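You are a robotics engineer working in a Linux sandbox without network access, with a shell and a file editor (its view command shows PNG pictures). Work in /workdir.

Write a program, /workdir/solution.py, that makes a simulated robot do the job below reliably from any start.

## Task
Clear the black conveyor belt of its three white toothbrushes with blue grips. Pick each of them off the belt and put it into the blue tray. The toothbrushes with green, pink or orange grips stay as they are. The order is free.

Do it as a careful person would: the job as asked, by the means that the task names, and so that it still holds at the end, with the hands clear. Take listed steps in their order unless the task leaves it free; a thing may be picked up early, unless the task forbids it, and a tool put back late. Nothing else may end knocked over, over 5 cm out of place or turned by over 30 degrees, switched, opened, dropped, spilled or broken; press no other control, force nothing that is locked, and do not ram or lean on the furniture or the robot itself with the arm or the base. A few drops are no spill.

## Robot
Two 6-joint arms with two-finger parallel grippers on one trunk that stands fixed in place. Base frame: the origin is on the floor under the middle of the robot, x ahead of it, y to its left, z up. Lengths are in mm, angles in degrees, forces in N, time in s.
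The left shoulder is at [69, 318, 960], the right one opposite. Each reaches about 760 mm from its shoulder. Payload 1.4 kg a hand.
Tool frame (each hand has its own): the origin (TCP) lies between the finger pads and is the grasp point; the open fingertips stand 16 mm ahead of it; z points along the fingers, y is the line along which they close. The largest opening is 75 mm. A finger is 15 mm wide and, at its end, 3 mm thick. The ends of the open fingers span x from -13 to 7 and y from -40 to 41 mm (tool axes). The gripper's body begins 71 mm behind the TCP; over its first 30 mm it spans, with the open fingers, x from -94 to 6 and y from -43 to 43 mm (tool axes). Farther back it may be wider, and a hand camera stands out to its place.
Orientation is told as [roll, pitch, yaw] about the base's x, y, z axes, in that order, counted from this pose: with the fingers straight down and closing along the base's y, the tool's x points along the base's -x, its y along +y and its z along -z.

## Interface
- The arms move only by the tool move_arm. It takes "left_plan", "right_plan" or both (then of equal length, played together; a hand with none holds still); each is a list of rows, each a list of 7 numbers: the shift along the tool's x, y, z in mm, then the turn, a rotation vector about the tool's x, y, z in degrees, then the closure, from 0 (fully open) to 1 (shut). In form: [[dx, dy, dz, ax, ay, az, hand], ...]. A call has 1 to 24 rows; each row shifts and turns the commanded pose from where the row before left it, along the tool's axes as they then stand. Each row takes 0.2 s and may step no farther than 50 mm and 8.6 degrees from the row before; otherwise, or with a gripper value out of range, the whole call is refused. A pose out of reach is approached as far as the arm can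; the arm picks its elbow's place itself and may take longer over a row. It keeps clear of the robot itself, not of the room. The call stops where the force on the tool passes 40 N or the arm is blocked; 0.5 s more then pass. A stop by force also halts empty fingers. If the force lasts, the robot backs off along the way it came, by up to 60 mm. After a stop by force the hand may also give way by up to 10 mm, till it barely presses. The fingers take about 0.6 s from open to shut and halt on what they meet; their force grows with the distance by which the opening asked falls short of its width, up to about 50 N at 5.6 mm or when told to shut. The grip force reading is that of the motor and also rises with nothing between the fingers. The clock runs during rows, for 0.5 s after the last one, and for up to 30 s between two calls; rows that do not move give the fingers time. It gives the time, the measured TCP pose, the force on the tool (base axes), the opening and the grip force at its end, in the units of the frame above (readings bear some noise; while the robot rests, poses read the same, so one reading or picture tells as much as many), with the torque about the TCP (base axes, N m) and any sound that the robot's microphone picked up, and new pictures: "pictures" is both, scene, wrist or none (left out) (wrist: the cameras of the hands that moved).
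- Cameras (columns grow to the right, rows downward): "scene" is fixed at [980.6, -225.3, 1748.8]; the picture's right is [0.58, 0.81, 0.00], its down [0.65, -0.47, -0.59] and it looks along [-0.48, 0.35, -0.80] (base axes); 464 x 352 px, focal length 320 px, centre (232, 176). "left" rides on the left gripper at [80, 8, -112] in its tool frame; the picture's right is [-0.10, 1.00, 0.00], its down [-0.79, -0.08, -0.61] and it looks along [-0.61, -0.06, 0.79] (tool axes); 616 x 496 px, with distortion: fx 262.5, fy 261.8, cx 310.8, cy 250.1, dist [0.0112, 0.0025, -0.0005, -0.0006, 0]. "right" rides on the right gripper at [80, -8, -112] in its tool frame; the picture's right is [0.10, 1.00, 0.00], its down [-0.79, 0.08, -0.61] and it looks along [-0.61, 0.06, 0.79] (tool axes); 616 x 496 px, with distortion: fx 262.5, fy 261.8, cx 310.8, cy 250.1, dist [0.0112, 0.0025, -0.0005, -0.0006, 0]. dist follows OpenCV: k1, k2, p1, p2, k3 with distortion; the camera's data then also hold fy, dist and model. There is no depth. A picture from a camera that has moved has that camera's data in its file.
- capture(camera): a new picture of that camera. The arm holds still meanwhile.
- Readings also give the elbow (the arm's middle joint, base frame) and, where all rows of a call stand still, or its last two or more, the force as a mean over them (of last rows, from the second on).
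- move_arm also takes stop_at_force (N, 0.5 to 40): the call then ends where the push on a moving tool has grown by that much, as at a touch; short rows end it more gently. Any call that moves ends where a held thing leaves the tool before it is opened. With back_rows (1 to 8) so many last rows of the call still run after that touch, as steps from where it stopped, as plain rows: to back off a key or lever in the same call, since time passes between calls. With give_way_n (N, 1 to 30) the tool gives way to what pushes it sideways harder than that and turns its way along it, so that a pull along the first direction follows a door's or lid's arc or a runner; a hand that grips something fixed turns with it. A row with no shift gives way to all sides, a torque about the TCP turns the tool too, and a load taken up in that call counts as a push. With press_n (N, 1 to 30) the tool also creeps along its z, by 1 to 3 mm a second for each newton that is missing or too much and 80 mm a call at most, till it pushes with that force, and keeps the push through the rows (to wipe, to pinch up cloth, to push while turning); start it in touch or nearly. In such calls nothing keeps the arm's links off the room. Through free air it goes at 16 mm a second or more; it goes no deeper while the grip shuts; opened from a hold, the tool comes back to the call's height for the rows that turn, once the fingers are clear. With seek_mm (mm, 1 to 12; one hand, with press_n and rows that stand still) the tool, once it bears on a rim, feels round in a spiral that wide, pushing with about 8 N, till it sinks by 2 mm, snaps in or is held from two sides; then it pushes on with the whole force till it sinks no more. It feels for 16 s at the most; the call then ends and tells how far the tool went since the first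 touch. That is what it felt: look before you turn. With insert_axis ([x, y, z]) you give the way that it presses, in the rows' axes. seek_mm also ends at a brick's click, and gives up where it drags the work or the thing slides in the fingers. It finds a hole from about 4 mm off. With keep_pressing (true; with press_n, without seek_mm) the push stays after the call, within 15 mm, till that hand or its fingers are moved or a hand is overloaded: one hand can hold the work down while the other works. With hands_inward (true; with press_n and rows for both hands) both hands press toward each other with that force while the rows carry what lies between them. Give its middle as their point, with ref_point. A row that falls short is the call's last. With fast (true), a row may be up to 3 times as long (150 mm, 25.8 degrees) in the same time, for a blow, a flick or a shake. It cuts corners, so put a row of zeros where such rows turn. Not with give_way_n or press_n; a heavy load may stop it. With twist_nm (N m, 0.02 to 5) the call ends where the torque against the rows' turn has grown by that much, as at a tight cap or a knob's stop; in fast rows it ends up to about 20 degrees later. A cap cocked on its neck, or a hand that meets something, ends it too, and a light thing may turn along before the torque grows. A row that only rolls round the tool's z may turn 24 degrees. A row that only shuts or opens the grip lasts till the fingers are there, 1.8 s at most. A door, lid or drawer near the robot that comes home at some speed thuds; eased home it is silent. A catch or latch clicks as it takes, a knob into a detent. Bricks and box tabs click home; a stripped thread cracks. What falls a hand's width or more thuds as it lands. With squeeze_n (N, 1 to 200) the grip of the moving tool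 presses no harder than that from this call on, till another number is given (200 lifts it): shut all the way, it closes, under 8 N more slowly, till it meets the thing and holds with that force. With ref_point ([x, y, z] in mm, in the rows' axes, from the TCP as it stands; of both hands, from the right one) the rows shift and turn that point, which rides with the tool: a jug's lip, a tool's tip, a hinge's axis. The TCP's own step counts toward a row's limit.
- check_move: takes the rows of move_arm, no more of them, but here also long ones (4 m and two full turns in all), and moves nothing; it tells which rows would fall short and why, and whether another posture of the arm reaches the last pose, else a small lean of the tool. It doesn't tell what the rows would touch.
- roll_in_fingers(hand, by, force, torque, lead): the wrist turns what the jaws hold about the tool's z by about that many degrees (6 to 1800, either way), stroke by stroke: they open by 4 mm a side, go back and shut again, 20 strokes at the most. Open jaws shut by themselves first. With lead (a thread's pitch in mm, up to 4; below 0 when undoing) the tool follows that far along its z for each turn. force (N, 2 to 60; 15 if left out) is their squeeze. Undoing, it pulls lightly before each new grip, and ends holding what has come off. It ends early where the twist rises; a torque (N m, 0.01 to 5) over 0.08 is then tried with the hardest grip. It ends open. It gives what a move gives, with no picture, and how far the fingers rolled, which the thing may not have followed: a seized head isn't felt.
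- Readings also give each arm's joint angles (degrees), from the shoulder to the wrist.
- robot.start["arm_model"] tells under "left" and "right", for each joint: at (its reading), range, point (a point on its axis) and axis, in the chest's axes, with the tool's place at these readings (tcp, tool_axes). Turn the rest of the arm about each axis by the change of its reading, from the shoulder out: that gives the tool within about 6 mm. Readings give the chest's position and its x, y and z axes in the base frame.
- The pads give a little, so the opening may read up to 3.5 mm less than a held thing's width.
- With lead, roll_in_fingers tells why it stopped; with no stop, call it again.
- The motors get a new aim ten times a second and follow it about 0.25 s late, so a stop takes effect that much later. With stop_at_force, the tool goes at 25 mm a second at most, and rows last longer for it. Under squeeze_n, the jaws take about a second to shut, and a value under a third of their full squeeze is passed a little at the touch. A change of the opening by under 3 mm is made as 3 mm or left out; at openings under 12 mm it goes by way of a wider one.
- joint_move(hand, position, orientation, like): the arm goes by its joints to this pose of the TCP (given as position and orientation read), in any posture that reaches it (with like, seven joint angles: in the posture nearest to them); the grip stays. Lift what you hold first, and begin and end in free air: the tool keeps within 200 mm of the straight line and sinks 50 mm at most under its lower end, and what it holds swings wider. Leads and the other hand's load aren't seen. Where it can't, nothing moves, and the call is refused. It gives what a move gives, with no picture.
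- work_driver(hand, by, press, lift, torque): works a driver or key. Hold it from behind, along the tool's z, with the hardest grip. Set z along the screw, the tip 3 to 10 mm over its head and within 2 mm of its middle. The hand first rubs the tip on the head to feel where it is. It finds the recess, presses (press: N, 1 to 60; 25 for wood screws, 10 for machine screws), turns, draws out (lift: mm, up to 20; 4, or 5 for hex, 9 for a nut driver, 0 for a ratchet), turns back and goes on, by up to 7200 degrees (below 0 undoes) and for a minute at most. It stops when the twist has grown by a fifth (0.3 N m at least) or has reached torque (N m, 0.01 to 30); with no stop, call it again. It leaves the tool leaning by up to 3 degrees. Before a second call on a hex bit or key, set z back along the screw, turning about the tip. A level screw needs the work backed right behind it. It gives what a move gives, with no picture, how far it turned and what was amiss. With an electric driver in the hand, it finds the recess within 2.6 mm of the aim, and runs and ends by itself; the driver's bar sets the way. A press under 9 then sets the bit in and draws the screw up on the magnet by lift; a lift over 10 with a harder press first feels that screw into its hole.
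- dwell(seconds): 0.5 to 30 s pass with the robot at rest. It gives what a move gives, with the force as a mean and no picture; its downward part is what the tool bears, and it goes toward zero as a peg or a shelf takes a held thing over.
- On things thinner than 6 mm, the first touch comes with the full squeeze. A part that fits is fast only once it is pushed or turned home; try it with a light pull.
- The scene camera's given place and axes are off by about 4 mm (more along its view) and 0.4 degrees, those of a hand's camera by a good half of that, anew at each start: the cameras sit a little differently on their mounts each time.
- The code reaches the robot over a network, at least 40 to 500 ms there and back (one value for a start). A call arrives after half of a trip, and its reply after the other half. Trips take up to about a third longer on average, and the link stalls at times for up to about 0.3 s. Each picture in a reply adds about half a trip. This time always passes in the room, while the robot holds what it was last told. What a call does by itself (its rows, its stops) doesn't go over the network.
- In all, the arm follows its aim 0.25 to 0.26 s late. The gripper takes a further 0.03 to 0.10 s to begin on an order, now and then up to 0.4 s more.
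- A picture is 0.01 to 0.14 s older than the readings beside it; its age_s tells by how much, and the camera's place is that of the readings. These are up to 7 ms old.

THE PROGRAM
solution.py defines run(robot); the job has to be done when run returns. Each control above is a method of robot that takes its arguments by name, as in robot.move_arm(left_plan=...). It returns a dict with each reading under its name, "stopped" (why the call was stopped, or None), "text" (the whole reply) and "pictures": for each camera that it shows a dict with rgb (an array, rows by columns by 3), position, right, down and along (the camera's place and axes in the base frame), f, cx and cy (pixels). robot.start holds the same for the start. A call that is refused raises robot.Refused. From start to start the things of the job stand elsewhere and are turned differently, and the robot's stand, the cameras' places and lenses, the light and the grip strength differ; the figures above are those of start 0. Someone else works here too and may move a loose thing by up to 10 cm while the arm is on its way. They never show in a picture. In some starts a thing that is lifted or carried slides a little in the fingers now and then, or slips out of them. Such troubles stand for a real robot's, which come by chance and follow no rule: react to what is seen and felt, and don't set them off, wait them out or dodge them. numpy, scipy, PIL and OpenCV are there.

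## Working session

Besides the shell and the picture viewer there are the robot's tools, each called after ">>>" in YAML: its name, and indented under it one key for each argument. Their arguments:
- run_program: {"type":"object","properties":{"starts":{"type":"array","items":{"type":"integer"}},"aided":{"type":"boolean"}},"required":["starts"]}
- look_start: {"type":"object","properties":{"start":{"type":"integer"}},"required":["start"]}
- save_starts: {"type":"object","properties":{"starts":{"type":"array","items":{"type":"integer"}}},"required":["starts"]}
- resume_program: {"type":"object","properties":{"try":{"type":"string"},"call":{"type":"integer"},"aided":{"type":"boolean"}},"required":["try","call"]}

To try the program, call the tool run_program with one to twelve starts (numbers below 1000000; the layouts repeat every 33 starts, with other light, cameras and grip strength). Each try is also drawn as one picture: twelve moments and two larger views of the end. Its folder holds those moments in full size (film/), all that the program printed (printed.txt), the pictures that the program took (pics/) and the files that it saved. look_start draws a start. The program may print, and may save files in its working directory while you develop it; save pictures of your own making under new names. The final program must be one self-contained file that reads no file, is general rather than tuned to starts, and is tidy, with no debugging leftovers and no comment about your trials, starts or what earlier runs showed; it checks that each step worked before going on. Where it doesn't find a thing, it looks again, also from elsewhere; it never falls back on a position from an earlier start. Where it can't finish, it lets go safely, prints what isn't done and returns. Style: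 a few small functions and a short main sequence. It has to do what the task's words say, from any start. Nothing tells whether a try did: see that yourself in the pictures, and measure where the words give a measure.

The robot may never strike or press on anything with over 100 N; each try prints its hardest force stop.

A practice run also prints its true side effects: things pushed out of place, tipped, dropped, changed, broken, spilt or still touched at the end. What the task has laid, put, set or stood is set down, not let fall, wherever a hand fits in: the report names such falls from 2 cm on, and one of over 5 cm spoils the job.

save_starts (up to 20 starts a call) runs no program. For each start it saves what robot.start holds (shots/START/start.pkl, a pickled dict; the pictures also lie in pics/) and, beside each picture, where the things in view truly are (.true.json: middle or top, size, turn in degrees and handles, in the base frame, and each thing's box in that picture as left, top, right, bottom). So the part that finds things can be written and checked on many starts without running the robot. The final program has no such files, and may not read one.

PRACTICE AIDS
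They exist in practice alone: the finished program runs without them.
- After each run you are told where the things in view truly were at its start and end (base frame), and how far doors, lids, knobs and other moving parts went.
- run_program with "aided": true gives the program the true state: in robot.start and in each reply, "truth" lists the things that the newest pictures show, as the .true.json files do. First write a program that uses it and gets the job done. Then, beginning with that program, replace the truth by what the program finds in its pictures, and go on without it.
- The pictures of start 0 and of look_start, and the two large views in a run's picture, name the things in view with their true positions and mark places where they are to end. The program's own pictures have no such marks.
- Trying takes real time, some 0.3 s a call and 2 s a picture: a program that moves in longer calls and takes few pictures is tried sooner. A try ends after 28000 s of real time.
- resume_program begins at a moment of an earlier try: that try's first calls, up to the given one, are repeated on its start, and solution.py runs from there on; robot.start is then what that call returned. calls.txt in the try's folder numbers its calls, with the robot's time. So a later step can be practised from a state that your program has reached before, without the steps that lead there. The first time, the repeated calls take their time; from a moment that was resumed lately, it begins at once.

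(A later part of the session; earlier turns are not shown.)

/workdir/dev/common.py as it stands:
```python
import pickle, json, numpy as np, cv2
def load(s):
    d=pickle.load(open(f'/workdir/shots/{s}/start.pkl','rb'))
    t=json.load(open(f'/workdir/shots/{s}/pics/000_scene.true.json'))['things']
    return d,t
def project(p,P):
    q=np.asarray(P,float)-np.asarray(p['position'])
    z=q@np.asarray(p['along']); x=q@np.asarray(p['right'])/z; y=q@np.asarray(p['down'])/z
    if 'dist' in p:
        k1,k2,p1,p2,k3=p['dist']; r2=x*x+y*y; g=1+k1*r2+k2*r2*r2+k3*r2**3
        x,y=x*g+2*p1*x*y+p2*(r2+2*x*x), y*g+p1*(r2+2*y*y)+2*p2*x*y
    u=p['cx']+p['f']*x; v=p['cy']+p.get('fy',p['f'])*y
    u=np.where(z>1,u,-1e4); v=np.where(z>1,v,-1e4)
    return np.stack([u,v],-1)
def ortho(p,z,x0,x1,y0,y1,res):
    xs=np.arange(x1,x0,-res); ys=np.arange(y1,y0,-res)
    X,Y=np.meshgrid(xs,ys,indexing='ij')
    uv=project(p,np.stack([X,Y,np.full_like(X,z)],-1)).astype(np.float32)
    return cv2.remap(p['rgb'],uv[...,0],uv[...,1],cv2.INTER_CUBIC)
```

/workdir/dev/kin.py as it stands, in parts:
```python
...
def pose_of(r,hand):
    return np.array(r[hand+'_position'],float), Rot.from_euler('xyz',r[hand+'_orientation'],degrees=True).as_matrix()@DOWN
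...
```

```bash
cd /workdir; ls runs/004_start0 runs/004_start0/pics; cut -c1-260 runs/004_start0/printed.txt | head -40; cat runs/004_start0/calls.txt | cut -c1-200 | head -30
```

```text
runs/004_start0:
calls.txt
film
film.png
log.pkl
pics
printed.txt
solution.py

runs/004_start0/pics:
000_left.json
000_left.png
000_right.json
000_right.png
000_scene.json
000_scene.png
004_left.json
004_left.png
004_scene.json
004_scene.png
005_left.json
005_left.png
006_left.json
006_left.png
007_left.json
007_left.png
008_left.json
008_left.png
011_left.json
011_left.png
012_left.json
012_left.png
012_scene.json
012_scene.png
013_left.json
013_left.png
014_left.json
014_left.png
014_scene.json
014_scene.png
015_left.json
015_left.png
015_scene.json
015_scene.png
016_left.json
016_left.png
016_scene.json
016_scene.png
019_left.json
019_left.png
019_scene.json
019_scene.png
t 1.3 cmd [ 190.8  627.8 1000.6] err [-0.1 -0.8 -4.1] [-0.5  0.2  0.1] F [-1.1, -3.4, -2.2] 75.0 None [-61.9, 21.5, 0.0, 75.1, 82.5, 90.0, -61.7]
time_s: 1.3
left_position: [190.7, 627.0, 996.5]
left_orientation: [0.8, -0.5, 0.2]
left_wrist_force: [-1.1, -3.4, -2.2]
left_moment: [0.04, -0.01, 0.06]
left_grip_width: 75.0
left_gripper_force: 0.1
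left_joint angles: [-61.9, 21.5, 0.0, 75.1, 82.5, 90.0, -61.7]
left_elbow: [115.0, 403.0, 1206.0]
right_position: [396.9, -297.9, 884.4]
right_orientation: [0.4, 0.1, 0.5]
right_wrist_force: [-0.4, 0.2, -0.1]
right_moment: [0.01, -0.03, 0.01]
right_grip_width: 75.0
right_gripper_force: 0.1
right_joint angles: [0.2, 26.8, 0.0, 93.3, 60.0, 89.6, -0.3]
right_elbow: [199.1, -298.9, 1196.1]
left joints allow a turn about the tool's z of: [50.0, -190.0]
chest position: [0.1, -0.0, 960.1]
chest axes: [[1.0, 0.0, 0.0], [0.0, 1.0, 0.0], [0.0, 0.0, 1.0]]
dict_keys(['stopped', 'text', 'time_s', 'left_position', 'left_orientation', 'left_wrist_force', 'left_moment', 'left_grip_width', 'left_gripper_force', 'left_joint angles', 'left_elbow', 'right_position', 'right_orientation', 'right_wrist_force', 'right_momen
t 2.4 cmd [ 190.8  627.8 1000.6] err [-0.1 -1.1 -3.9] [-0.5  0.2  0.1] F [0.7, -1.3, -1.7] 75.0 None [-61.9, 21.5, 0.0, 75.1, 82.5, 90.0, -61.6]
t 3.3 cmd [ 190.8  627.8 1000.6] err [-0.1 -1.1 -3.8] [-0.5  0.2  0.1] F [0.3, -0.2, -2.8] 75.0 None [-61.9, 21.5, 0.0, 75.1, 82.5, 90.0, -61.6]
t 5.1 cmd [ 330.  500. 1020.] err [-32.6  27.2  -5. ] [  0.4  -0.5 -10.4] F [-1.9, -1.1, -0.6] 75.0 None [-42.7, 22.9, 0.0, 68.7, 87.7, 90.0, -8.1]
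t 6.8 cmd [ 420.  500. 1000.] err [-35.   11.8  -5. ] [  0.1  -0.2 -10.4] F [-7.8, -4.1, -4.9] 75.0 None [-33.2, 27.1, 0.0, 66.5, 76.2, 90.2, 1.4]
t 8.2 cmd [470. 500. 980.] err [-32.7   5.1  -8.2] [  0.1   0.3 -10.5] F [4.0, 3.1, 2.5] 75.0 None [-28.0, 21.5, 0.0, 81.7, 52.2, 93.0, 5.9]
t 9.7 cmd [470. 500. 980.] err [-32.7   4.7  -9. ] [  0.1   0.3 -10.2] F [3.3, 2.1, 1.0] 30.2 None [-27.9, 21.4, 0.0, 81.9, 52.0, 93.2, 6.2]
t 11.1 cmd [470. 500. 980.] err [-32.7   4.7  -8.9] [  0.1   0.3 -10.2] F [1.3, 1.9, -0.4] 0.0 None [-27.9, 21.4, 0.0, 81.9, 52.0, 93.2, 6.2]
{'stopped': None, 'text': "left hand would fall short: row 3, 4, 5 (row 3: the arm can't take that pose from this posture; short by 34.0 mm and 0.0 degrees; no clear posture reaches the last pose from here)", 'left hand would fall short': "row 3, 4, 5 (row 3: 
t 13.4 cmd [ 330.  400. 1000.] err [-46.3  30.1  -5.5] [ 0.7 -0.4 -9.8] F [-0.3, -0.6, -1.4] 75.0 None [-28.9, -3.2, 0.0, 103.5, 69.5, 87.1, -18.5]
t 15.3 cmd [ 300.  280. 1000.] err [-65.7  37.   -5.8] [  0.3  -0.8 -10. ] F [2.9, 2.5, 2.2] 75.0 None [-3.9, -21.5, 0.0, 117.8, 73.5, 86.9, -18.7]
t 17.3 cmd [ 280.  150. 1000.] err [-92.4  42.8  -9.8] [  0.5   0.1 -10. ] F [-1.3, 2.3, -2.7] 75.0 None [40.6, -22.4, 0.0, 119.3, 73.5, 89.9, -2.4]
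t 19.4 cmd [480.  50. 960.] err [-114.9   10.    -8. ] [  0.7  -0.1 -10. ] F [-3.5, 1.5, -0.8] 75.0 None [38.2, 12.6, 0.0, 97.8, 45.1, 89.0, -3.7]
t 21.3 cmd [600. -20. 920.] err [-128.1   -7.2   -7.1] [  0.6  -0.1 -10.1] F [-7.5, 4.7, -0.8] 75.0 None [38.1, 29.0, 0.0, 92.4, 14.0, 88.3, -2.5]
t 22.8 cmd [635. -45. 900.] err [-131.5  -12.1   -7.2] [ 0.5  0.1 -9.9] F [-6.5, 5.7, -0.6] 75.0 None [38.5, 37.0, 0.0, 87.5, 5.9, 88.4, -1.9]
t 24.1 cmd [635. -45. 900.] err [-131.5  -12.1   -7.1] [ 0.5  0.1 -9.9] F [-4.2, 4.1, 1.0] 75.0 None [38.5, 37.0, 0.0, 87.5, 6.0, 88.4, -1.9]
t 25.1 cmd [635. -45. 900.] err [-131.5  -12.2   -7.1] [ 0.5  0.1 -9.9] F [-5.4, 3.3, -0.2] 75.0 None [38.5, 37.0, 0.0, 87.4, 6.0, 88.4, -1.9]
t 26.2 cmd [650. -55. 900.] err [-131.5  -16.3   -4.8] [  0.1  -0.6 -10.1] F [-7.5, 7.2, -0.3] 75.0 None [38.7, 40.9, 0.0, 80.7, 8.0, 88.5, -1.8]
1 1.3 s move_arm
2 2.4 s move_arm
3 3.3 s move_arm
4 5.1 s move_arm
5 6.8 s move_arm
6 8.2 s move_arm
7 9.7 s move_arm
8 11.1 s move_arm
9 11.6 s check_move
10 13.4 s move_arm
11 15.3 s move_arm
12 17.3 s move_arm
13 19.4 s move_arm
14 21.3 s move_arm
15 22.8 s move_arm
16 24.1 s move_arm
17 25.1 s move_arm
18 26.2 s move_arm
```

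View /workdir/runs/004_start0/film.png

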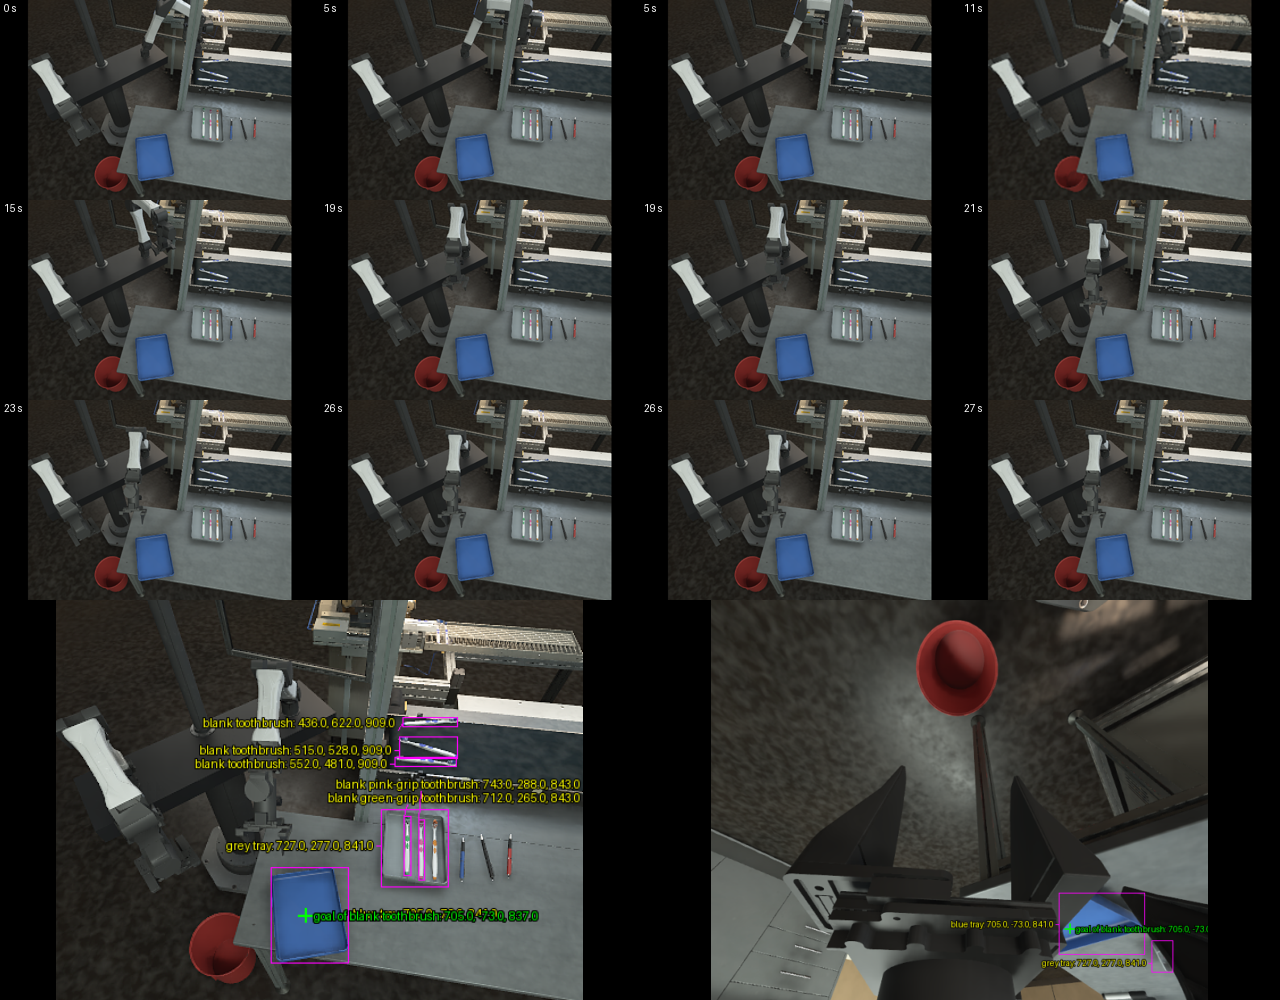

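```bash
cd /workdir; cat > dev/sheet.py <<'E'
import sys, cv2, numpy as np, os
out=sys.argv[1]; cols=int(sys.argv[2]); sc=float(sys.argv[3]); fs=sys.argv[4:]
ims=[]
for f in fs:
    im=cv2.imread(f); im=cv2.resize(im,(int(616*sc),int(496*sc)),interpolation=cv2.INTER_AREA)
    cv2.putText(im,'/'.join(f.split('/')[-3::2])[:-4],(5,16),0,0.5,(0,255,255),1); ims.append(im)
while len(ims)%cols: ims.append(np.zeros_like(ims[0]))
cv2.imwrite(out,np.vstack([np.hstack(ims[i:i+cols]) for i in range(0,len(ims),cols)]))
E
python3 dev/sheet.py /tmp/o.png 3 1 runs/004_start0/pics/{004,005,007,011,014,019}_left.png
```

```text
(no output)
```

View /tmp/o.png

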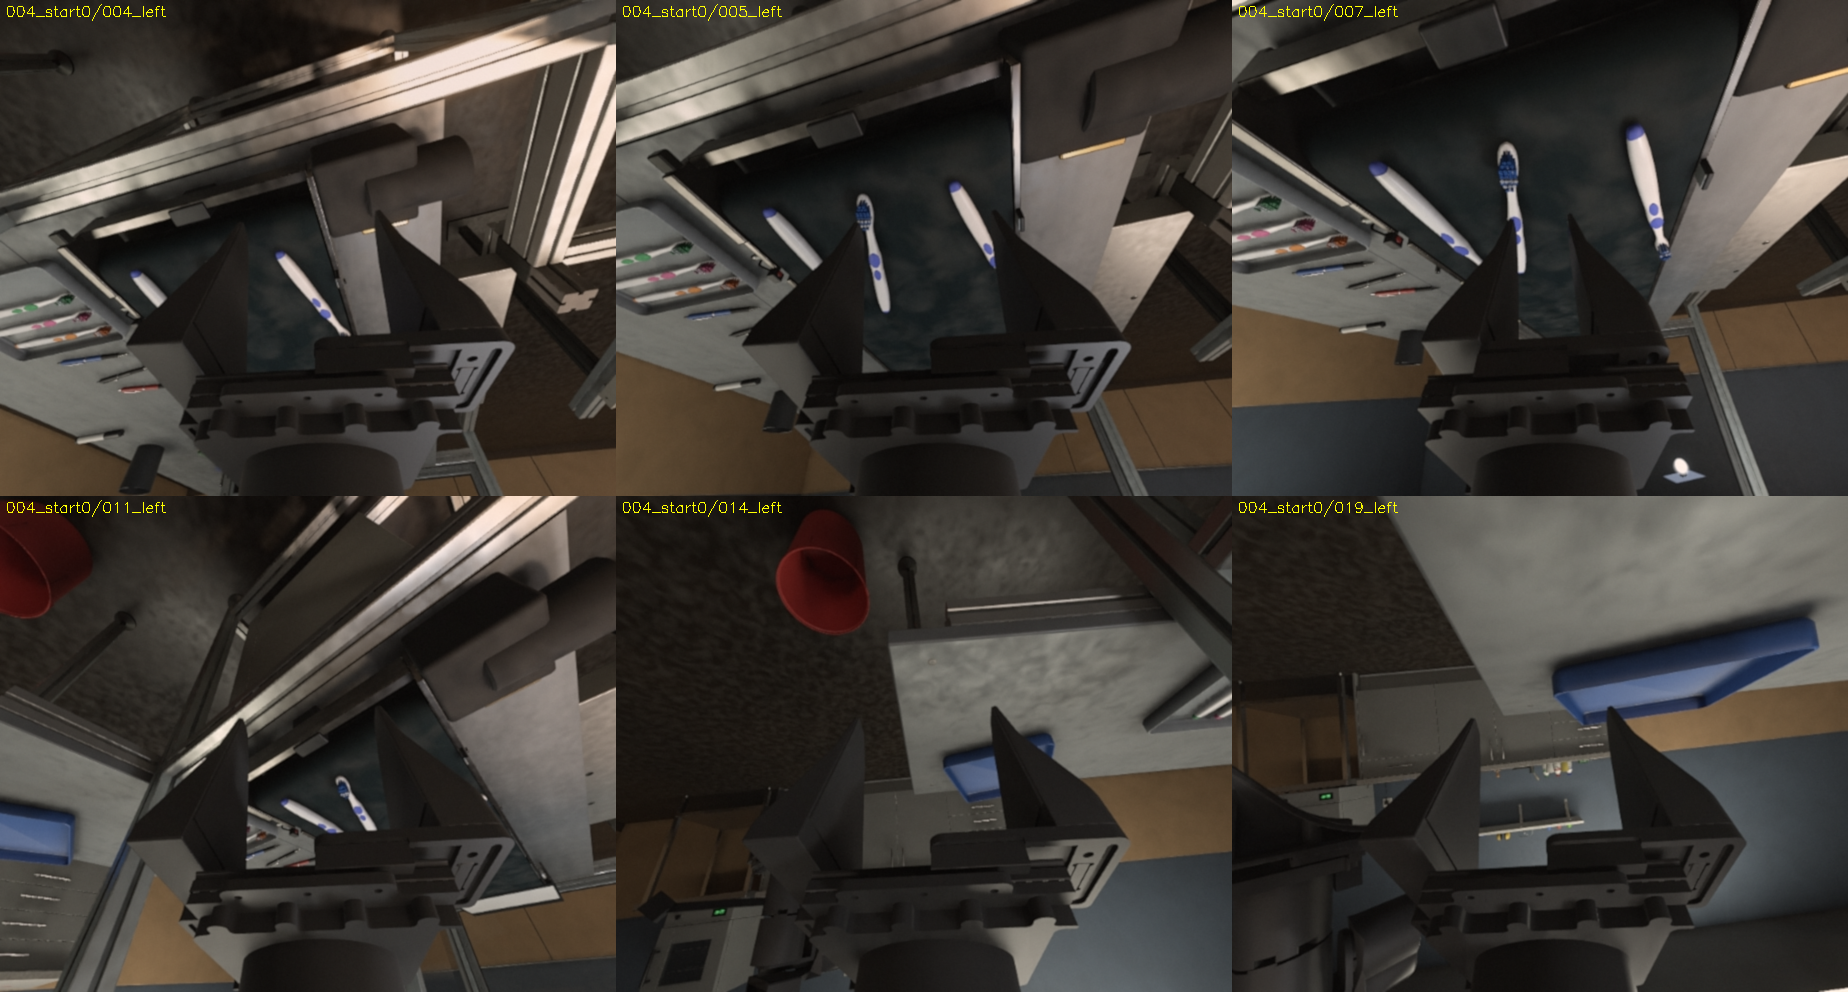

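```bash
cd /workdir; cat > /tmp/t.py <<'E'
import sys; sys.path.insert(0,'/workdir/dev')
from common import *; from kin import *
log=pickle.load(open('runs/004_start0/log.pkl','rb'))
d,t=load(0)
ims=[]
for r in log:
    if 'left' not in r['pictures']: continue
    p=r['pictures']['left']; im=p['rgb'][:,:,::-1].copy()
    im=cv2.resize(im,None,fx=1.5,fy=1.5,interpolation=cv2.INTER_CUBIC)
    def pt(P): return tuple(int(v) for v in (project(p,P)+.5)*1.5)
    for th in t:
        c=np.array(th['centre']); a=np.radians(th['yaw']); e=np.array([np.cos(a),np.sin(a),0]); n=np.array([-e[1],e[0],0])
        if 'tooth' in th['name']:
            c[2]=907
            cv2.line(im,pt(c-93*e),pt(c+93*e),(0,255,0),1); cv2.circle(im,pt(c+93*e),4,(0,0,255),1);cv2.circle(im,pt(c),3,(0,255,255),1)
        else:
            c[2]=852; P=[c+85*i*e+107.5*j*n for i,j in((1,1),(1,-1),(-1,-1),(-1,1))]
            if all(project(p,q)[0]>-5000 for q in P):
              for i in range(4): cv2.line(im,pt(P[i]),pt(P[i-1]),(0,255,0),1)
    P,R=pose_of(r,'left'); w=r['left_grip_width']/2
    for s in (-1,1):
        for x,z in ((7,16),(-13,16),(0,0),(7,0),(6,-67)): cv2.circle(im,pt(P+R@[x,s*w,z]),2,(255,0,255),-1)
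    print(R.T@(p['position']-P))
    ims.append(im[:600])
cv2.imwrite('/tmp/o.png',np.vstack([np.hstack([ims[1],ims[3]]),np.hstack([ims[4],ims[-1]])]))
E
python3 /tmp/t.py | head -3
```

```text
[  79.81200793    8.35941139 -111.44188455]
[  79.67833672    7.88311602 -111.58709217]
[  80.01285283    8.32891388 -111.17631301]
```

View /tmp/o.png

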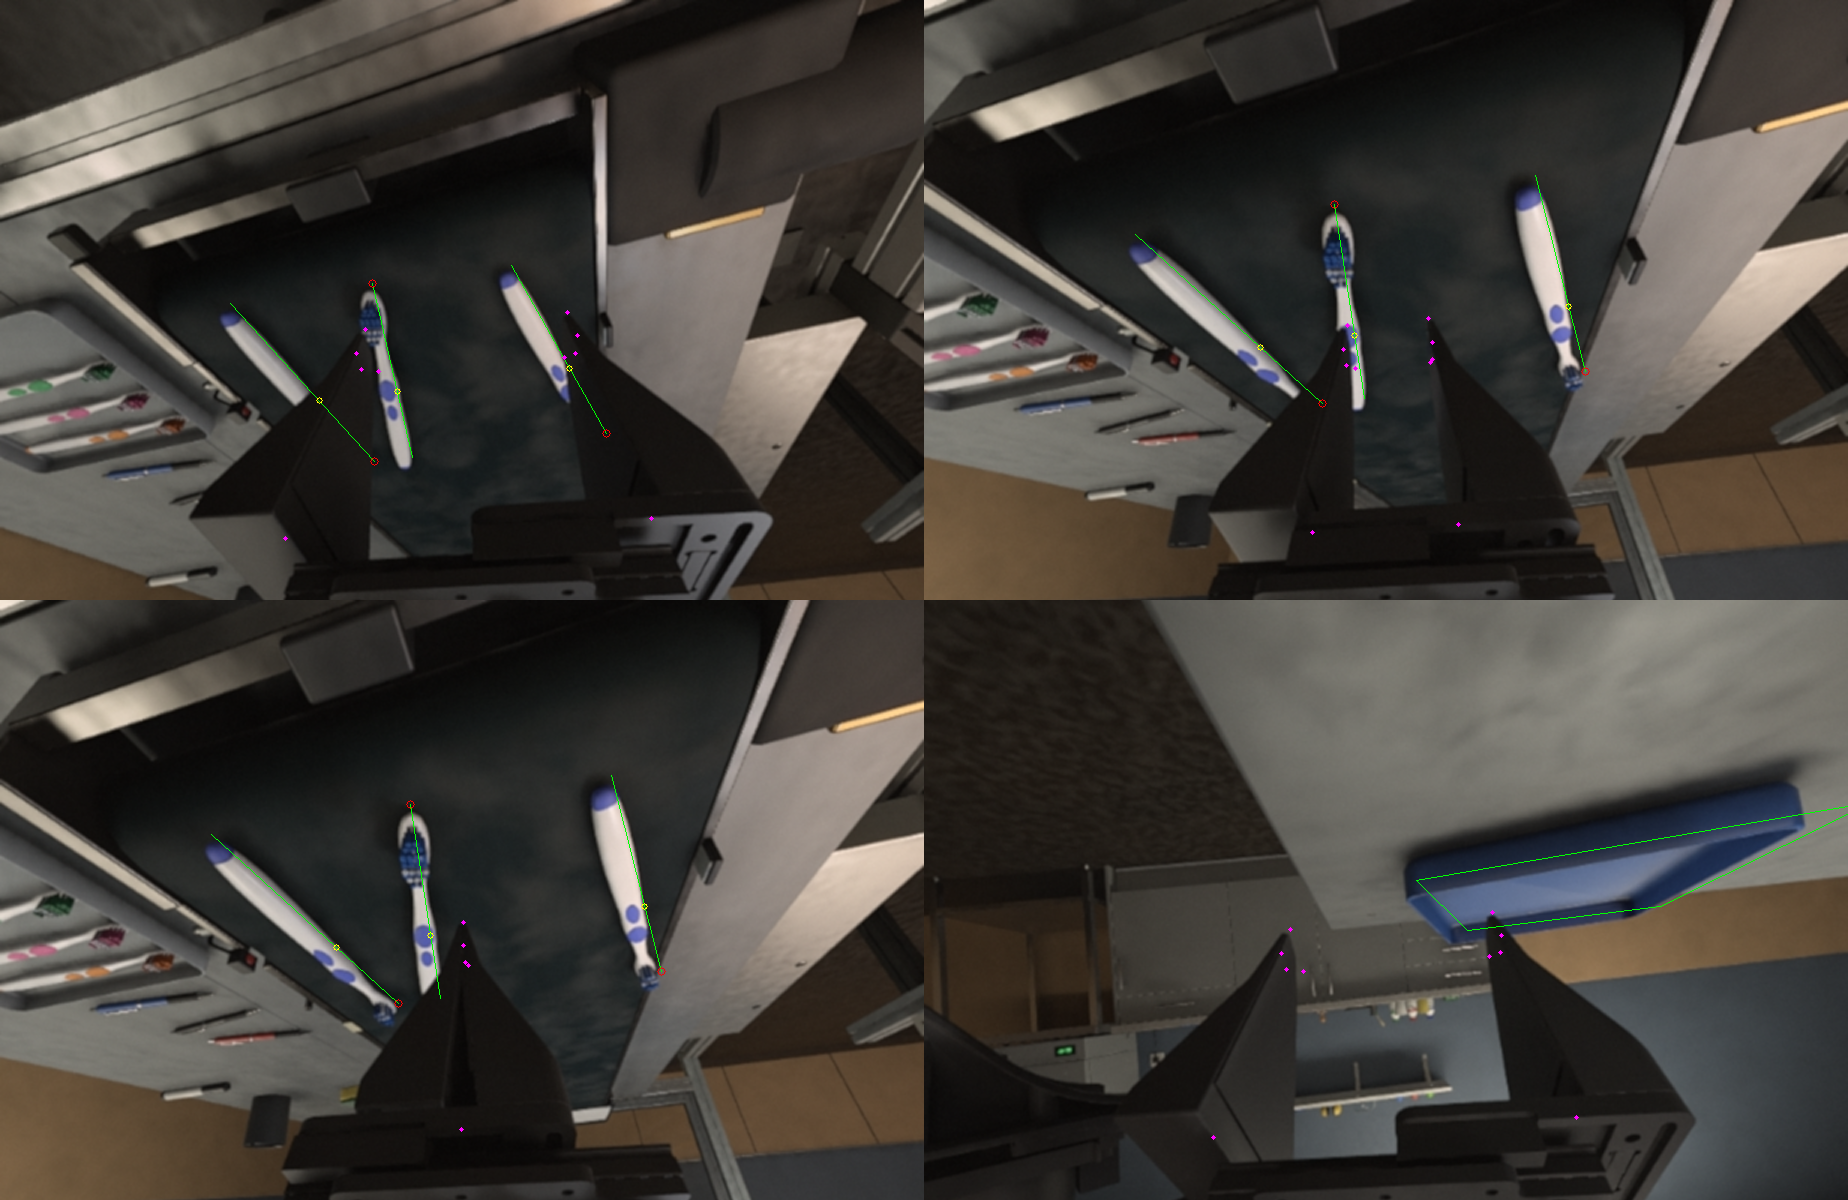

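```bash
cd /workdir; cat > solution.py <<'E'
import numpy as np, pickle
from scipy.spatial.transform import Rotation as Rot
DOWN=np.diag([-1.,1.,-1.]); AX=np.array([60.,300,0])
np.set_printoptions(precision=1,suppress=True,linewidth=200)
def pose_of(r,hand='left'):
    return np.array(r[hand+'_position'],float), Rot.from_euler('xyz',r[hand+'_orientation'],degrees=True).as_matrix()@DOWN
def tool(yaw,tilt,roll=0):
    return Rot.from_euler('ZXY',[yaw,roll,-tilt],degrees=True).as_matrix()@DOWN
def rows(p,R,q,S,g,step=40,turn=8):
    w=Rot.from_matrix(R.T@S).as_rotvec(degrees=True)
    n=int(max(1,np.ceil(np.linalg.norm(q-p)/step),np.ceil(np.linalg.norm(w)/turn)))
    out=[]
    for i in range(n):
        out.append([*(R.T@(q-p)/n),*(w/n),g]); R=R@Rot.from_rotvec(w/n,degrees=True).as_matrix()
    return [[float(v) for v in r] for r in out]
def hd(a): return np.array([np.cos(np.radians(a)),np.sin(np.radians(a)),0])
def run(robot):
    log=[]
    st={'r':robot.start,'g':0}
    def go(q,S,g=None,tag='',step=40,**k):
        q=np.array(q,float)
        if g is not None: st['g']=g
        r=robot.move_arm(left_plan=rows(*pose_of(st['r']),q,S,st['g'],step),**k)
        st['r']=r
        p,R=pose_of(r)
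        print(len(log)+1,tag,'t',r['time_s'],'cmd',q,'err',p-q,Rot.from_matrix(R@S.T).as_rotvec(degrees=True),'F',r['left_wrist_force'],r['left_grip_width'],r['left_gripper_force'],r['stopped'])
        r['tag']=tag; log.append(r)
        return r
    def cyl(r,b,z): return AX+r*hd(b)+[0,0,z]
    tr=[t for t in robot.start['truth'] if t['name']=='blue tray'][0]
    bs=[t for t in robot.start['truth'] if t['name']=='blank toothbrush']
    p,R=pose_of(robot.start)
    go(p+[0,0,60],R,tag='up')
    b0=np.degrees(np.arctan2(p[1]-300,p[0]-60))
    go(cyl(280,b0,1010),tool(b0,20),tag='up2')
    go(cyl(350,30,1010),tool(45,15),tag='view',pictures='both')
    go(cyl(440,30,1000),tool(45,12),tag='view',pictures='wrist')
    go(cyl(470,28,1020),tool(35,25),tag='view',pictures='wrist')
    tc=np.array(tr['centre']); tb=np.degrees(np.arctan2(tc[1]-300,tc[0]-60)); ty=(tr['yaw']+90-tb+90)%180-90+tb
    far=np.hypot(*(tc-AX)[:2])>700
    for k,b in enumerate(bs[:2]):
        yaw=(b['yaw']-45+90)%180-90+45; tilt=45 if far else 25; s=55 if far else 20
        c=np.array(b['centre'])-s*hd(yaw); S=tool(yaw,tilt)
        low=16*np.cos(np.radians(tilt))+7*np.sin(np.radians(tilt))
        c[2]=900+low
        go(c+[0,0,70],S,0.55,tag='hover',pictures='wrist')
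        go(c+[0,0,25],S,tag='hover',pictures='wrist')
        go(c+[0,0,-12],S,tag='touch',step=5,stop_at_force=[5,8][k],pictures='both')
        p,R=pose_of(st['r'])
        go(p,R,1,tag='shut',pictures='wrist')
        go(c+[0,0,70],S,tag='lift',pictures='both')
        go(cyl(220,25,1010),tool(25,20),tag='back')
        go(cyl(220,-5,1010),tool(-5,20),tag='swing',pictures='wrist')
        go(cyl(220,tb,1010),tool(tb,20),tag='swing')
        go(cyl(min(520,np.hypot(*(tc-AX)[:2])-80),tb,970),tool(tb,25),tag='view',pictures='wrist')
        c=tc-(s+(6 if far else 0))*hd(ty)+[-30,30][k]*hd(ty+90); c[2]=834+low; S=tool(ty,tilt)
        go(c+[0,0,70],S,tag='over',pictures='both')
        go(c+[0,0,30],S,tag='over',pictures='both')
        go(c+[0,0,-10],S,tag='touch',step=5,stop_at_force=[5,8][k],pictures='both')
        p,R=pose_of(st['r'])
        go(p,R,0.65,tag='open',pictures='wrist')
        go(c+[0,0,70]-30*hd(tb),S,tag='lift',pictures='both')
        go(cyl(220,tb,1010),tool(tb,20),tag='back')
        go(cyl(220,-5,1010),tool(-5,20),tag='swing')
        go(cyl(220,25,1010),tool(25,20),tag='swing')
    pickle.dump(log,open('log.pkl','wb'))
E
```

```text
(no output)
```

>>> run_program:
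  starts: [0,1,31]
  aided: true

```text
start 0: the program crashed; ended at 30 s after 17 calls; force stops 0; side effects: none; picture: runs/005_start0/film.png
truly, at the start (base frame, mm): blank toothbrush middle [552.0, 481.0, 909.0], turned 45.0 degrees; blue tray middle [705.0, -73.0, 841.0], turned -117.0 degrees; blank toothbrush middle [515.0, 528.0, 909.0], turned -150.0 degrees; blank toothbrush middle [436.0, 622.0, 909.0], turned 59.0 degrees
truly, at the end (base frame, mm): blank toothbrush middle [545.0, 475.0, 909.0], turned 48.0 degrees; blue tray middle [705.0, -73.0, 841.0], turned -117.0 degrees; blank toothbrush middle [515.0, 528.0, 909.0], turned -150.0 degrees; blank toothbrush middle [436.0, 622.0, 909.0], turned 59.0 degrees; blank green-grip toothbrush middle [712.0, 265.0, 843.0], turned 135.0 degrees; grey tray middle [727.0, 277.0, 841.0], turned 45.0 degrees; blank pink-grip toothbrush middle [743.0, 288.0, 843.0], turned 135.0 degrees; blank orange-grip toothbrush middle [767.0, 317.0, 843.0], turned 134.0 degrees
truly, parts that move: printer-side guard door turns from 0 (shut) to 100 (open) degrees: 100 at the start, 100 to 100 on the way, 100 at the end
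[ 441.1  520.  1000. ] err [-0.5  1.7  2.4] [ 0.4 -0.1  0.4] F [-10.1, -5.7, -6.0] 75.0 0.0 None
5 view t 8.9 cmd [ 475.   520.7 1020. ] err [ 1.7  0.2 -8.4] [-0.8  1.1 -0.1] F [2.1, 1.0, 1.7] 75.0 0.1 None
6 hover t 10.5 cmd [513.1 442.1 986.3] err [ 1.5 -2.   0.9] [-0.   0.1 -0.8] F [6.7, 1.6, 1.8] 34.2 0.1 None
7 hover t 12.0 cmd [513.1 442.1 941.3] err [ 0.9 -1.2 10.5] [ 0.4 -1.5 -0.1] F [-0.1, 0.4, 3.5] 34.2 0.0 None
8 touch t 14.8 cmd [513.1 442.1 904.3] err [-1.6 -0.4 14.5] [0.3 0.  0.3] F [-2.0, -0.6, 0.1] 34.2 0.1 stopped in row 10 (left hand): the force on the tool changed by as much as was asked; the commanded pose now lies on the row's line, as far along as the tool got
9 shut t 16.4 cmd [511.5 441.7 918.8] err [-0.9 -0.2 -0.3] [-0.2  0.3 -0.1] F [-3.8, -0.1, -0.3] 12.5 49.6 None
10 lift t 18.0 cmd [513.1 442.1 986.3] err [ 0.5  0.3 -7.8] [-0.   1.1  0.3] F [1.1, 0.6, -1.4] 0.0 36.6 stopped in row 2 (left hand): the held thing left the tool; the commanded pose is now the measured one
11 back t 20.5 cmd [ 259.4  393.  1010. ] err [2.9 0.9 0.7] [ 0.2 -0.4  0.2] F [-0.6, -2.3, -0.4] 0.0 36.3 None
12 swing t 22.1 cmd [ 279.2  280.8 1010. ] err [-6.5 -0.1 -2.6] [-0.3  0.9  0.2] F [-3.7, 2.9, -4.1] 0.0 36.3 None
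13 swing t 23.8 cmd [ 250.4  189.9 1010. ] err [-0.4  0.1  0.7] [-0.  -0.  -0.2] F [0.8, 0.8, 0.5] 0.0 36.7 None
14 view t 26.2 cmd [510.1  39.7 970. ] err [ 0.8 -1.6  5.3] [-0.1 -0.7 -0.1] F [-10.8, 6.7, -4.4] 0.0 36.6 None
15 over t 27.6 cmd [637.  -72.  920.3] err [-84.3  76.7  31.1] [ 6.6 11.9 -2.1] F [-1.1, 0.6, -1.5] 0.0 36.4 None
16 over t 28.9 cmd [637.  -72.  880.3] err [-69.9  64.3  61.8] [ 5.2  9.1 -1.8] F [3.8, -1.2, -0.9] 0.0 36.1 None
Traceback (most recent call last):
  File "solution.py", line 59, in run
    go(c+[0,0,-10],S,tag='touch',step=5,stop_at_force=[5,8][k],pictures='both')
    ~~^^^^^^^^^^^^^^^^^^^^^^^^^^^^^^^^^^^^^^^^^^^^^^^^^^^^^^^^^^^^^^^^^^^^^^^^^
  File "solution.py", line 23, in go
    r=robot.move_arm(left_plan=rows(*pose_of(st['r']),q,S,st['g'],step),**k)
Refused: the rows must be a list of 1 to 24 entries

start 1: the program ran to its end; ended at 65 s after 39 calls; force stops 0; side effects: none; picture: runs/005_start1/film.png
truly, at the start (base frame, mm): blank toothbrush middle [574.0, 506.0, 909.0], turned -133.0 degrees; blue tray middle [518.0, 12.0, 841.0], turned -150.0 degrees; blank toothbrush middle [384.0, 571.0, 909.0], turned 37.0 degrees; blank toothbrush middle [486.0, 537.0, 909.0], turned 24.0 degrees
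truly, at the end (base frame, mm): blank toothbrush middle [574.0, 506.0, 909.0], turned -133.0 degrees; blue tray middle [517.0, 11.0, 841.0], turned -150.0 degrees; blank toothbrush middle [546.0, 26.0, 843.0], turned -60.0 degrees; blank toothbrush middle [486.0, 537.0, 909.0], turned 24.0 degrees; blank green-grip toothbrush middle [621.0, 286.0, 843.0], turned 135.0 degrees; grey tray middle [636.0, 298.0, 841.0], turned 45.0 degrees; blank pink-grip toothbrush middle [651.0, 309.0, 843.0], turned 135.0 degrees
1] [-0.2  0.2 -0.8] F [-0.3, -2.2, 0.7] 25.9 0.0 None
21 swing t 34.2 cmd [ 279.2  280.8 1010. ] err [-5.   2.2  2.4] [ 0.3 -0.1  0.5] F [0.5, -1.9, 1.1] 25.9 0.1 None
22 swing t 35.7 cmd [ 259.4  393.  1010. ] err [-3.4 -1.4 -4.2] [-0.2  0.8  0.3] F [-2.6, -2.3, -3.4] 25.9 0.1 None
23 hover t 37.6 cmd [368.  559.  987.5] err [ 1.6 -3.1  3.7] [ 0.3 -0.3 -0.4] F [-0.9, -0.5, -0.1] 34.0 0.1 None
24 hover t 38.8 cmd [368.  559.  942.5] err [3.3 3.3 5.3] [ 0.4 -0.6  0.2] F [2.4, 2.3, 2.0] 34.0 0.1 None
25 touch t 41.3 cmd [368.  559.  905.5] err [-1.   0.7 15.2] [-0.1  0.1  0.2] F [-4.0, -2.6, -3.7] 34.0 0.1 stopped in row 9 (left hand): the force on the tool changed by as much as was asked; the commanded pose now lies on the row's line, as far along as the tool got
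26 shut t 42.6 cmd [367.  559.7 920.7] err [ 1.4  1.3 -0.1] [-0.2  0.1 -0. ] F [-2.2, -2.3, 0.1] 11.5 57.0 None
27 lift t 43.8 cmd [368.  559.  987.5] err [-0.4 -0.1 -7.3] [-0.8  0.9  0.2] F [1.2, 1.0, -3.4] 11.5 57.1 None
28 back t 45.9 cmd [ 259.4  393.  1010. ] err [2.6 1.5 4.9] [ 0.7 -1.2 -0.4] F [1.7, 2.5, 3.5] 11.5 56.9 None
29 swing t 47.4 cmd [ 279.2  280.8 1010. ] err [-6.5 -0.9 -2.1] [-0.   1.   0.2] F [-0.7, 1.7, -0.6] 11.5 57.0 None
30 swing t 49.0 cmd [ 246.2  182.9 1010. ] err [ 0.3  3.1 -2.7] [0.3 0.5 0.5] F [-2.3, 2.7, -3.3] 11.5 57.3 None
31 view t 51.4 cmd [450.3  54.6 970. ] err [ 3.9 -4.3 11.7] [-0.6 -1.1 -0.2] F [3.8, -2.5, 1.9] 11.5 57.4 None
32 over t 53.0 cmd [534.   44.3 921.5] err [ 0.  -3.  -0.9] [ 0.5 -0.7  0.1] F [-11.8, 4.8, -3.2] 11.5 56.9 None
33 over t 54.0 cmd [534.   44.3 881.5] err [ -5.6   1.8 -15.8] [ 1.1  2.3 -0.2] F [10.4, -4.7, -0.8] 11.5 57.6 None
34 touch t 56.3 cmd [534.   44.3 841.5] err [-0.1  1.  13.2] [-0.6 -0.3  0. ] F [-4.9, 1.3, -0.9] 11.5 57.1 stopped in row 5 (left hand): the force on the tool changed by as much as was asked; the commanded pose now lies on the row's line, as far along as the tool got
35 open t 58.4 cmd [533.9  45.3 854.7] err [-0.2 -0.4  0.2] [0. 0. 0.] F [0.1, -0.3, -0.3] 26.6 0.1 None
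36 lift t 59.6 cmd [508.6  60.3 921.5] err [ 3.1 -2.1 -6.6] [-0.1 -0.1  0.2] F [8.1, -4.2, 1.3] 26.6 0.1 None
37 back t 62.0 cmd [ 246.2  182.9 1010. ] err [ 0.7 -0.5  6.8] [-0.1 -0.4 -0.1] F [2.8, 0.7, 2.9] 26.6 0.1 None
38 swing t 63.5 cmd [ 279.2  280.8 1010. ] err [-2.6  1.7 -0.3] [ 0.5  0.3 -0.2] F [-1.7, 0.0, -0.3] 26.6 0.0 None
39 swing t 65.0 cmd [ 259.4  393.  1010. ] err [-3.1 -0.2 -2.7] [-0.3  0.5  0.1] F [0.2, 0.3, -1.5] 26.6 0.0 None

start 31: the program crashed; ended at 23 s after 17 calls; force stops 0; side effects: none; picture: runs/005_start31/film.png
truly, at the start (base frame, mm): blank toothbrush middle [552.0, 410.0, 909.0], turned 45.0 degrees; blue tray middle [588.0, -55.0, 841.0], turned -9.0 degrees; blank toothbrush middle [509.0, 453.0, 909.0], turned 45.0 degrees; blank toothbrush middle [484.0, 567.0, 909.0], turned -161.0 degrees
truly, at the end (base frame, mm): blank toothbrush middle [553.0, 409.0, 909.0], turned 46.0 degrees; blue tray middle [588.0, -55.0, 841.0], turned -9.0 degrees; blank toothbrush middle [509.0, 453.0, 909.0], turned 45.0 degrees; blank toothbrush middle [484.0, 567.0, 909.0], turned -161.0 degrees; blank green-grip toothbrush middle [732.0, 275.0, 843.0], turned 135.0 degrees; grey tray middle [747.0, 287.0, 841.0], turned 45.0 degrees; blank pink-grip toothbrush middle [762.0, 298.0, 843.0], turned 135.0 degrees; blank orange-grip toothbrush middle [787.0, 327.0, 843.0], turned 134.0 degrees
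7 cmd [ 441.1  520.  1000. ] err [0.1 0.5 0.6] [ 0.3 -0.   0.2] F [-10.0, -5.9, -5.3] 74.8 0.1 None
5 view t 7.1 cmd [ 475.   520.7 1020. ] err [-0.7  2.  -7. ] [-0.6  0.8  0.3] F [-4.3, -2.4, -2.5] 74.8 0.0 None
6 hover t 8.5 cmd [537.9 395.9 987.5] err [-0.7 -1.7  6.2] [ 0.  -0.9 -0.6] F [-5.8, -0.6, -0.3] 34.2 0.0 None
7 hover t 9.5 cmd [537.9 395.9 942.5] err [ 0.4 -0.7 -6.8] [-0.1  1.2 -0.3] F [10.5, 0.2, 2.7] 34.2 0.0 None
8 touch t 10.8 cmd [537.9 395.9 905.5] err [-1.  -1.3 21.7] [-0.2  1.5 -0.2] F [-0.8, 0.2, -0.5] 34.2 0.1 stopped in row 3 (left hand): the force on the tool changed by as much as was asked; the commanded pose now lies on the row's line, as far along as the tool got
9 shut t 11.8 cmd [536.9 394.6 927.2] err [1.2 0.7 0.3] [ 0.1 -0.5  0.2] F [4.9, 0.4, 3.0] 9.0 51.2 None
10 lift t 13.0 cmd [537.9 395.9 987.5] err [ -0.8  -1.  -20.2] [-0.1 -0.2 -0.1] F [3.3, 0.5, 0.4] 0.0 37.6 stopped in row 2 (left hand): the held thing left the tool; the commanded pose is now the measured one
11 back t 15.3 cmd [ 259.4  393.  1010. ] err [3.1 0.2 0.7] [0.6 0.2 0.4] F [3.1, -0.3, 2.9] 0.0 36.9 None
12 swing t 16.7 cmd [ 279.2  280.8 1010. ] err [-4.4  0.4  0.8] [-0.4 -0.1  0.3] F [-2.8, 0.6, -0.9] 0.0 37.4 None
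13 swing t 18.1 cmd [ 242.6  177.2 1010. ] err [-3.2  0.2 -2.5] [ 0.2  0.7 -0.5] F [-2.0, 1.3, -2.7] 0.0 37.0 None
14 view t 20.2 cmd [491.5   9.9 970. ] err [ 3.9 -0.5  9.4] [-0.5 -1.  -0. ] F [-8.8, 6.9, -4.8] 0.0 37.1 None
15 over t 21.5 cmd [561.5 -30.6 921.5] err [-53.8  29.7  43.6] [-0.7 -0.6 50.7] F [-3.1, 0.7, -0.9] 0.0 36.9 None
16 over t 22.3 cmd [561.5 -30.6 881.5] err [-51.4  29.1  78.6] [-0.8 -0.7 47.4] F [-1.1, 1.2, -0.3] 0.0 36.7 None
Traceback (most recent call last):
  File "solution.py", line 59, in run
    go(c+[0,0,-10],S,tag='touch',step=5,stop_at_force=[5,8][k],pictures='both')
    ~~^^^^^^^^^^^^^^^^^^^^^^^^^^^^^^^^^^^^^^^^^^^^^^^^^^^^^^^^^^^^^^^^^^^^^^^^^
  File "solution.py", line 23, in go
    r=robot.move_arm(left_plan=rows(*pose_of(st['r']),q,S,st['g'],step),**k)
Refused: the rows must be a list of 1 to 24 entries
```

```bash
cd /workdir; for s in 1 31; do cut -c1-150 runs/005_start$s/printed.txt | head -12; done; python3 dev/sheet.py /tmp/o.png 4 0.75 runs/005_start0/pics/{007,008,009,010}_left.png runs/005_start1/pics/{007,008,009,010}_left.png runs/005_start1/pics/{024,025,027,034}_left.png runs/005_start31/pics/{007,008,009,010}_left.png
```

```text
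1 up t 1.0 cmd [158.7 537.6 944.3] err [-0.6 -1.5 -3.7] [-0.4  0.3  0. ] F [-1.3, -1.6, -1.4] 75.1 0.0 None
2 up2 t 3.6 cmd [ 167.4  558.6 1010. ] err [ 0.7 -2.7 -0.1] [-0.8 -0.1 -0.6] F [0.2, 3.0, 0.3] 75.1 0.0 None
3 view t 5.7 cmd [ 363.1  475.  1010. ] err [-1.4  4.5  3.9] [ 1.2 -0.8  0.5] F [0.1, 1.3, 1.0] 75.1 0.0 None
4 view t 7.2 cmd [ 441.1  520.  1000. ] err [-1.5  0.9 -0.4] [0.4 0.4 0.1] F [-9.8, -4.9, -4.8] 75.1 0.1 None
5 view t 8.5 cmd [ 475.   520.7 1020. ] err [ 0.6  1.9 -4.9] [-0.8  0.9  0.7] F [-2.0, -0.6, -0.9] 75.1 0.0 None
6 hover t 10.1 cmd [560.4 491.4 987.5] err [-22.6   7.5  11.5] [ 0.2 -0.9 -4.1] F [5.5, 2.5, 0.7] 34.2 0.1 None
7 hover t 11.4 cmd [560.4 491.4 942.5] err [ 0.9 -2.6  4.2] [-0.2  0.2 -0.1] F [-9.7, -2.4, -1.9] 34.2 0.1 None
8 touch t 12.6 cmd [560.4 491.4 905.5] err [ 1.2 -1.9 39.2] [-0.3  0.3 -0.1] F [-1.7, -0.4, -0.7] 34.2 0.1 stopped in row 2 (left hand): the force on 
9 shut t 13.9 cmd [561.6 489.5 944.7] err [ 0.6 -0.4 -2.1] [-0.   0.3  0.3] F [2.8, 2.0, -0.3] 0.0 41.3 None
10 lift t 14.8 cmd [560.4 491.4 987.5] err [  0.2  -2.6 -24.2] [ 0.1 -0.7  0.2] F [-2.3, 0.0, 1.3] 0.0 41.6 None
11 back t 17.3 cmd [ 259.4  393.  1010. ] err [ 2.9  2.  -0.7] [0.3 0.2 0.1] F [3.4, 0.1, 1.7] 0.0 41.8 None
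12 swing t 18.8 cmd [ 279.2  280.8 1010. ] err [-5.  -0.6 -3.1] [-0.2  0.8 -0. ] F [1.4, 2.4, 0.4] 0.0 42.1 None
1 up t 1.0 cmd [245.  495.2 981.3] err [ 0.2 -2.8 -3.6] [-0.7  0.3 -0.2] F [-1.8, -2.9, -2.7] 74.8 0.1 None
2 up2 t 3.0 cmd [ 252.6  503.2 1010. ] err [-1.   2.5  0.4] [ 0.2 -0.2  0.1] F [-4.0, -2.0, -4.4] 74.8 0.1 None
3 view t 4.3 cmd [ 363.1  475.  1010. ] err [ 0.1 -1.4  4.4] [ 0.6 -0.5  0. ] F [-5.6, -2.6, -4.9] 74.8 0.0 None
4 view t 5.7 cmd [ 441.1  520.  1000. ] err [0.1 0.5 0.6] [ 0.3 -0.   0.2] F [-10.0, -5.9, -5.3] 74.8 0.1 None
5 view t 7.1 cmd [ 475.   520.7 1020. ] err [-0.7  2.  -7. ] [-0.6  0.8  0.3] F [-4.3, -2.4, -2.5] 74.8 0.0 None
6 hover t 8.5 cmd [537.9 395.9 987.5] err [-0.7 -1.7  6.2] [ 0.  -0.9 -0.6] F [-5.8, -0.6, -0.3] 34.2 0.0 None
7 hover t 9.5 cmd [537.9 395.9 942.5] err [ 0.4 -0.7 -6.8] [-0.1  1.2 -0.3] F [10.5, 0.2, 2.7] 34.2 0.0 None
8 touch t 10.8 cmd [537.9 395.9 905.5] err [-1.  -1.3 21.7] [-0.2  1.5 -0.2] F [-0.8, 0.2, -0.5] 34.2 0.1 stopped in row 3 (left hand): the force on t
9 shut t 11.8 cmd [536.9 394.6 927.2] err [1.2 0.7 0.3] [ 0.1 -0.5  0.2] F [4.9, 0.4, 3.0] 9.0 51.2 None
10 lift t 13.0 cmd [537.9 395.9 987.5] err [ -0.8  -1.  -20.2] [-0.1 -0.2 -0.1] F [3.3, 0.5, 0.4] 0.0 37.6 stopped in row 2 (left hand): the held thin
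11 back t 15.3 cmd [ 259.4  393.  1010. ] err [3.1 0.2 0.7] [0.6 0.2 0.4] F [3.1, -0.3, 2.9] 0.0 36.9 None
12 swing t 16.7 cmd [ 279.2  280.8 1010. ] err [-4.4  0.4  0.8] [-0.4 -0.1  0.3] F [-2.8, 0.6, -0.9] 0.0 37.4 None[ WARN:0@0.016] global loadsave.cpp:275 findDecoder imread_('runs/005_start0/pics/008_left.png'): can't open/read file: check file path/integrity
Traceback (most recent call last):
  File "/workdir/dev/sheet.py", line 5, in <module>
    im=cv2.imread(f); im=cv2.resize(im,(int(616*sc),int(496*sc)),interpolation=cv2.INTER_AREA)
                         ~~~~~~~~~~^^^^^^^^^^^^^^^^^^^^^^^^^^^^^^^^^^^^^^^^^^^^^^^^^^^^^^^^^^^
cv2.error: OpenCV(4.12.0) /io/opencv/modules/imgproc/src/resize.cpp:4208: error: (-215:Assertion failed) !ssize.empty() in function 'resize'
```

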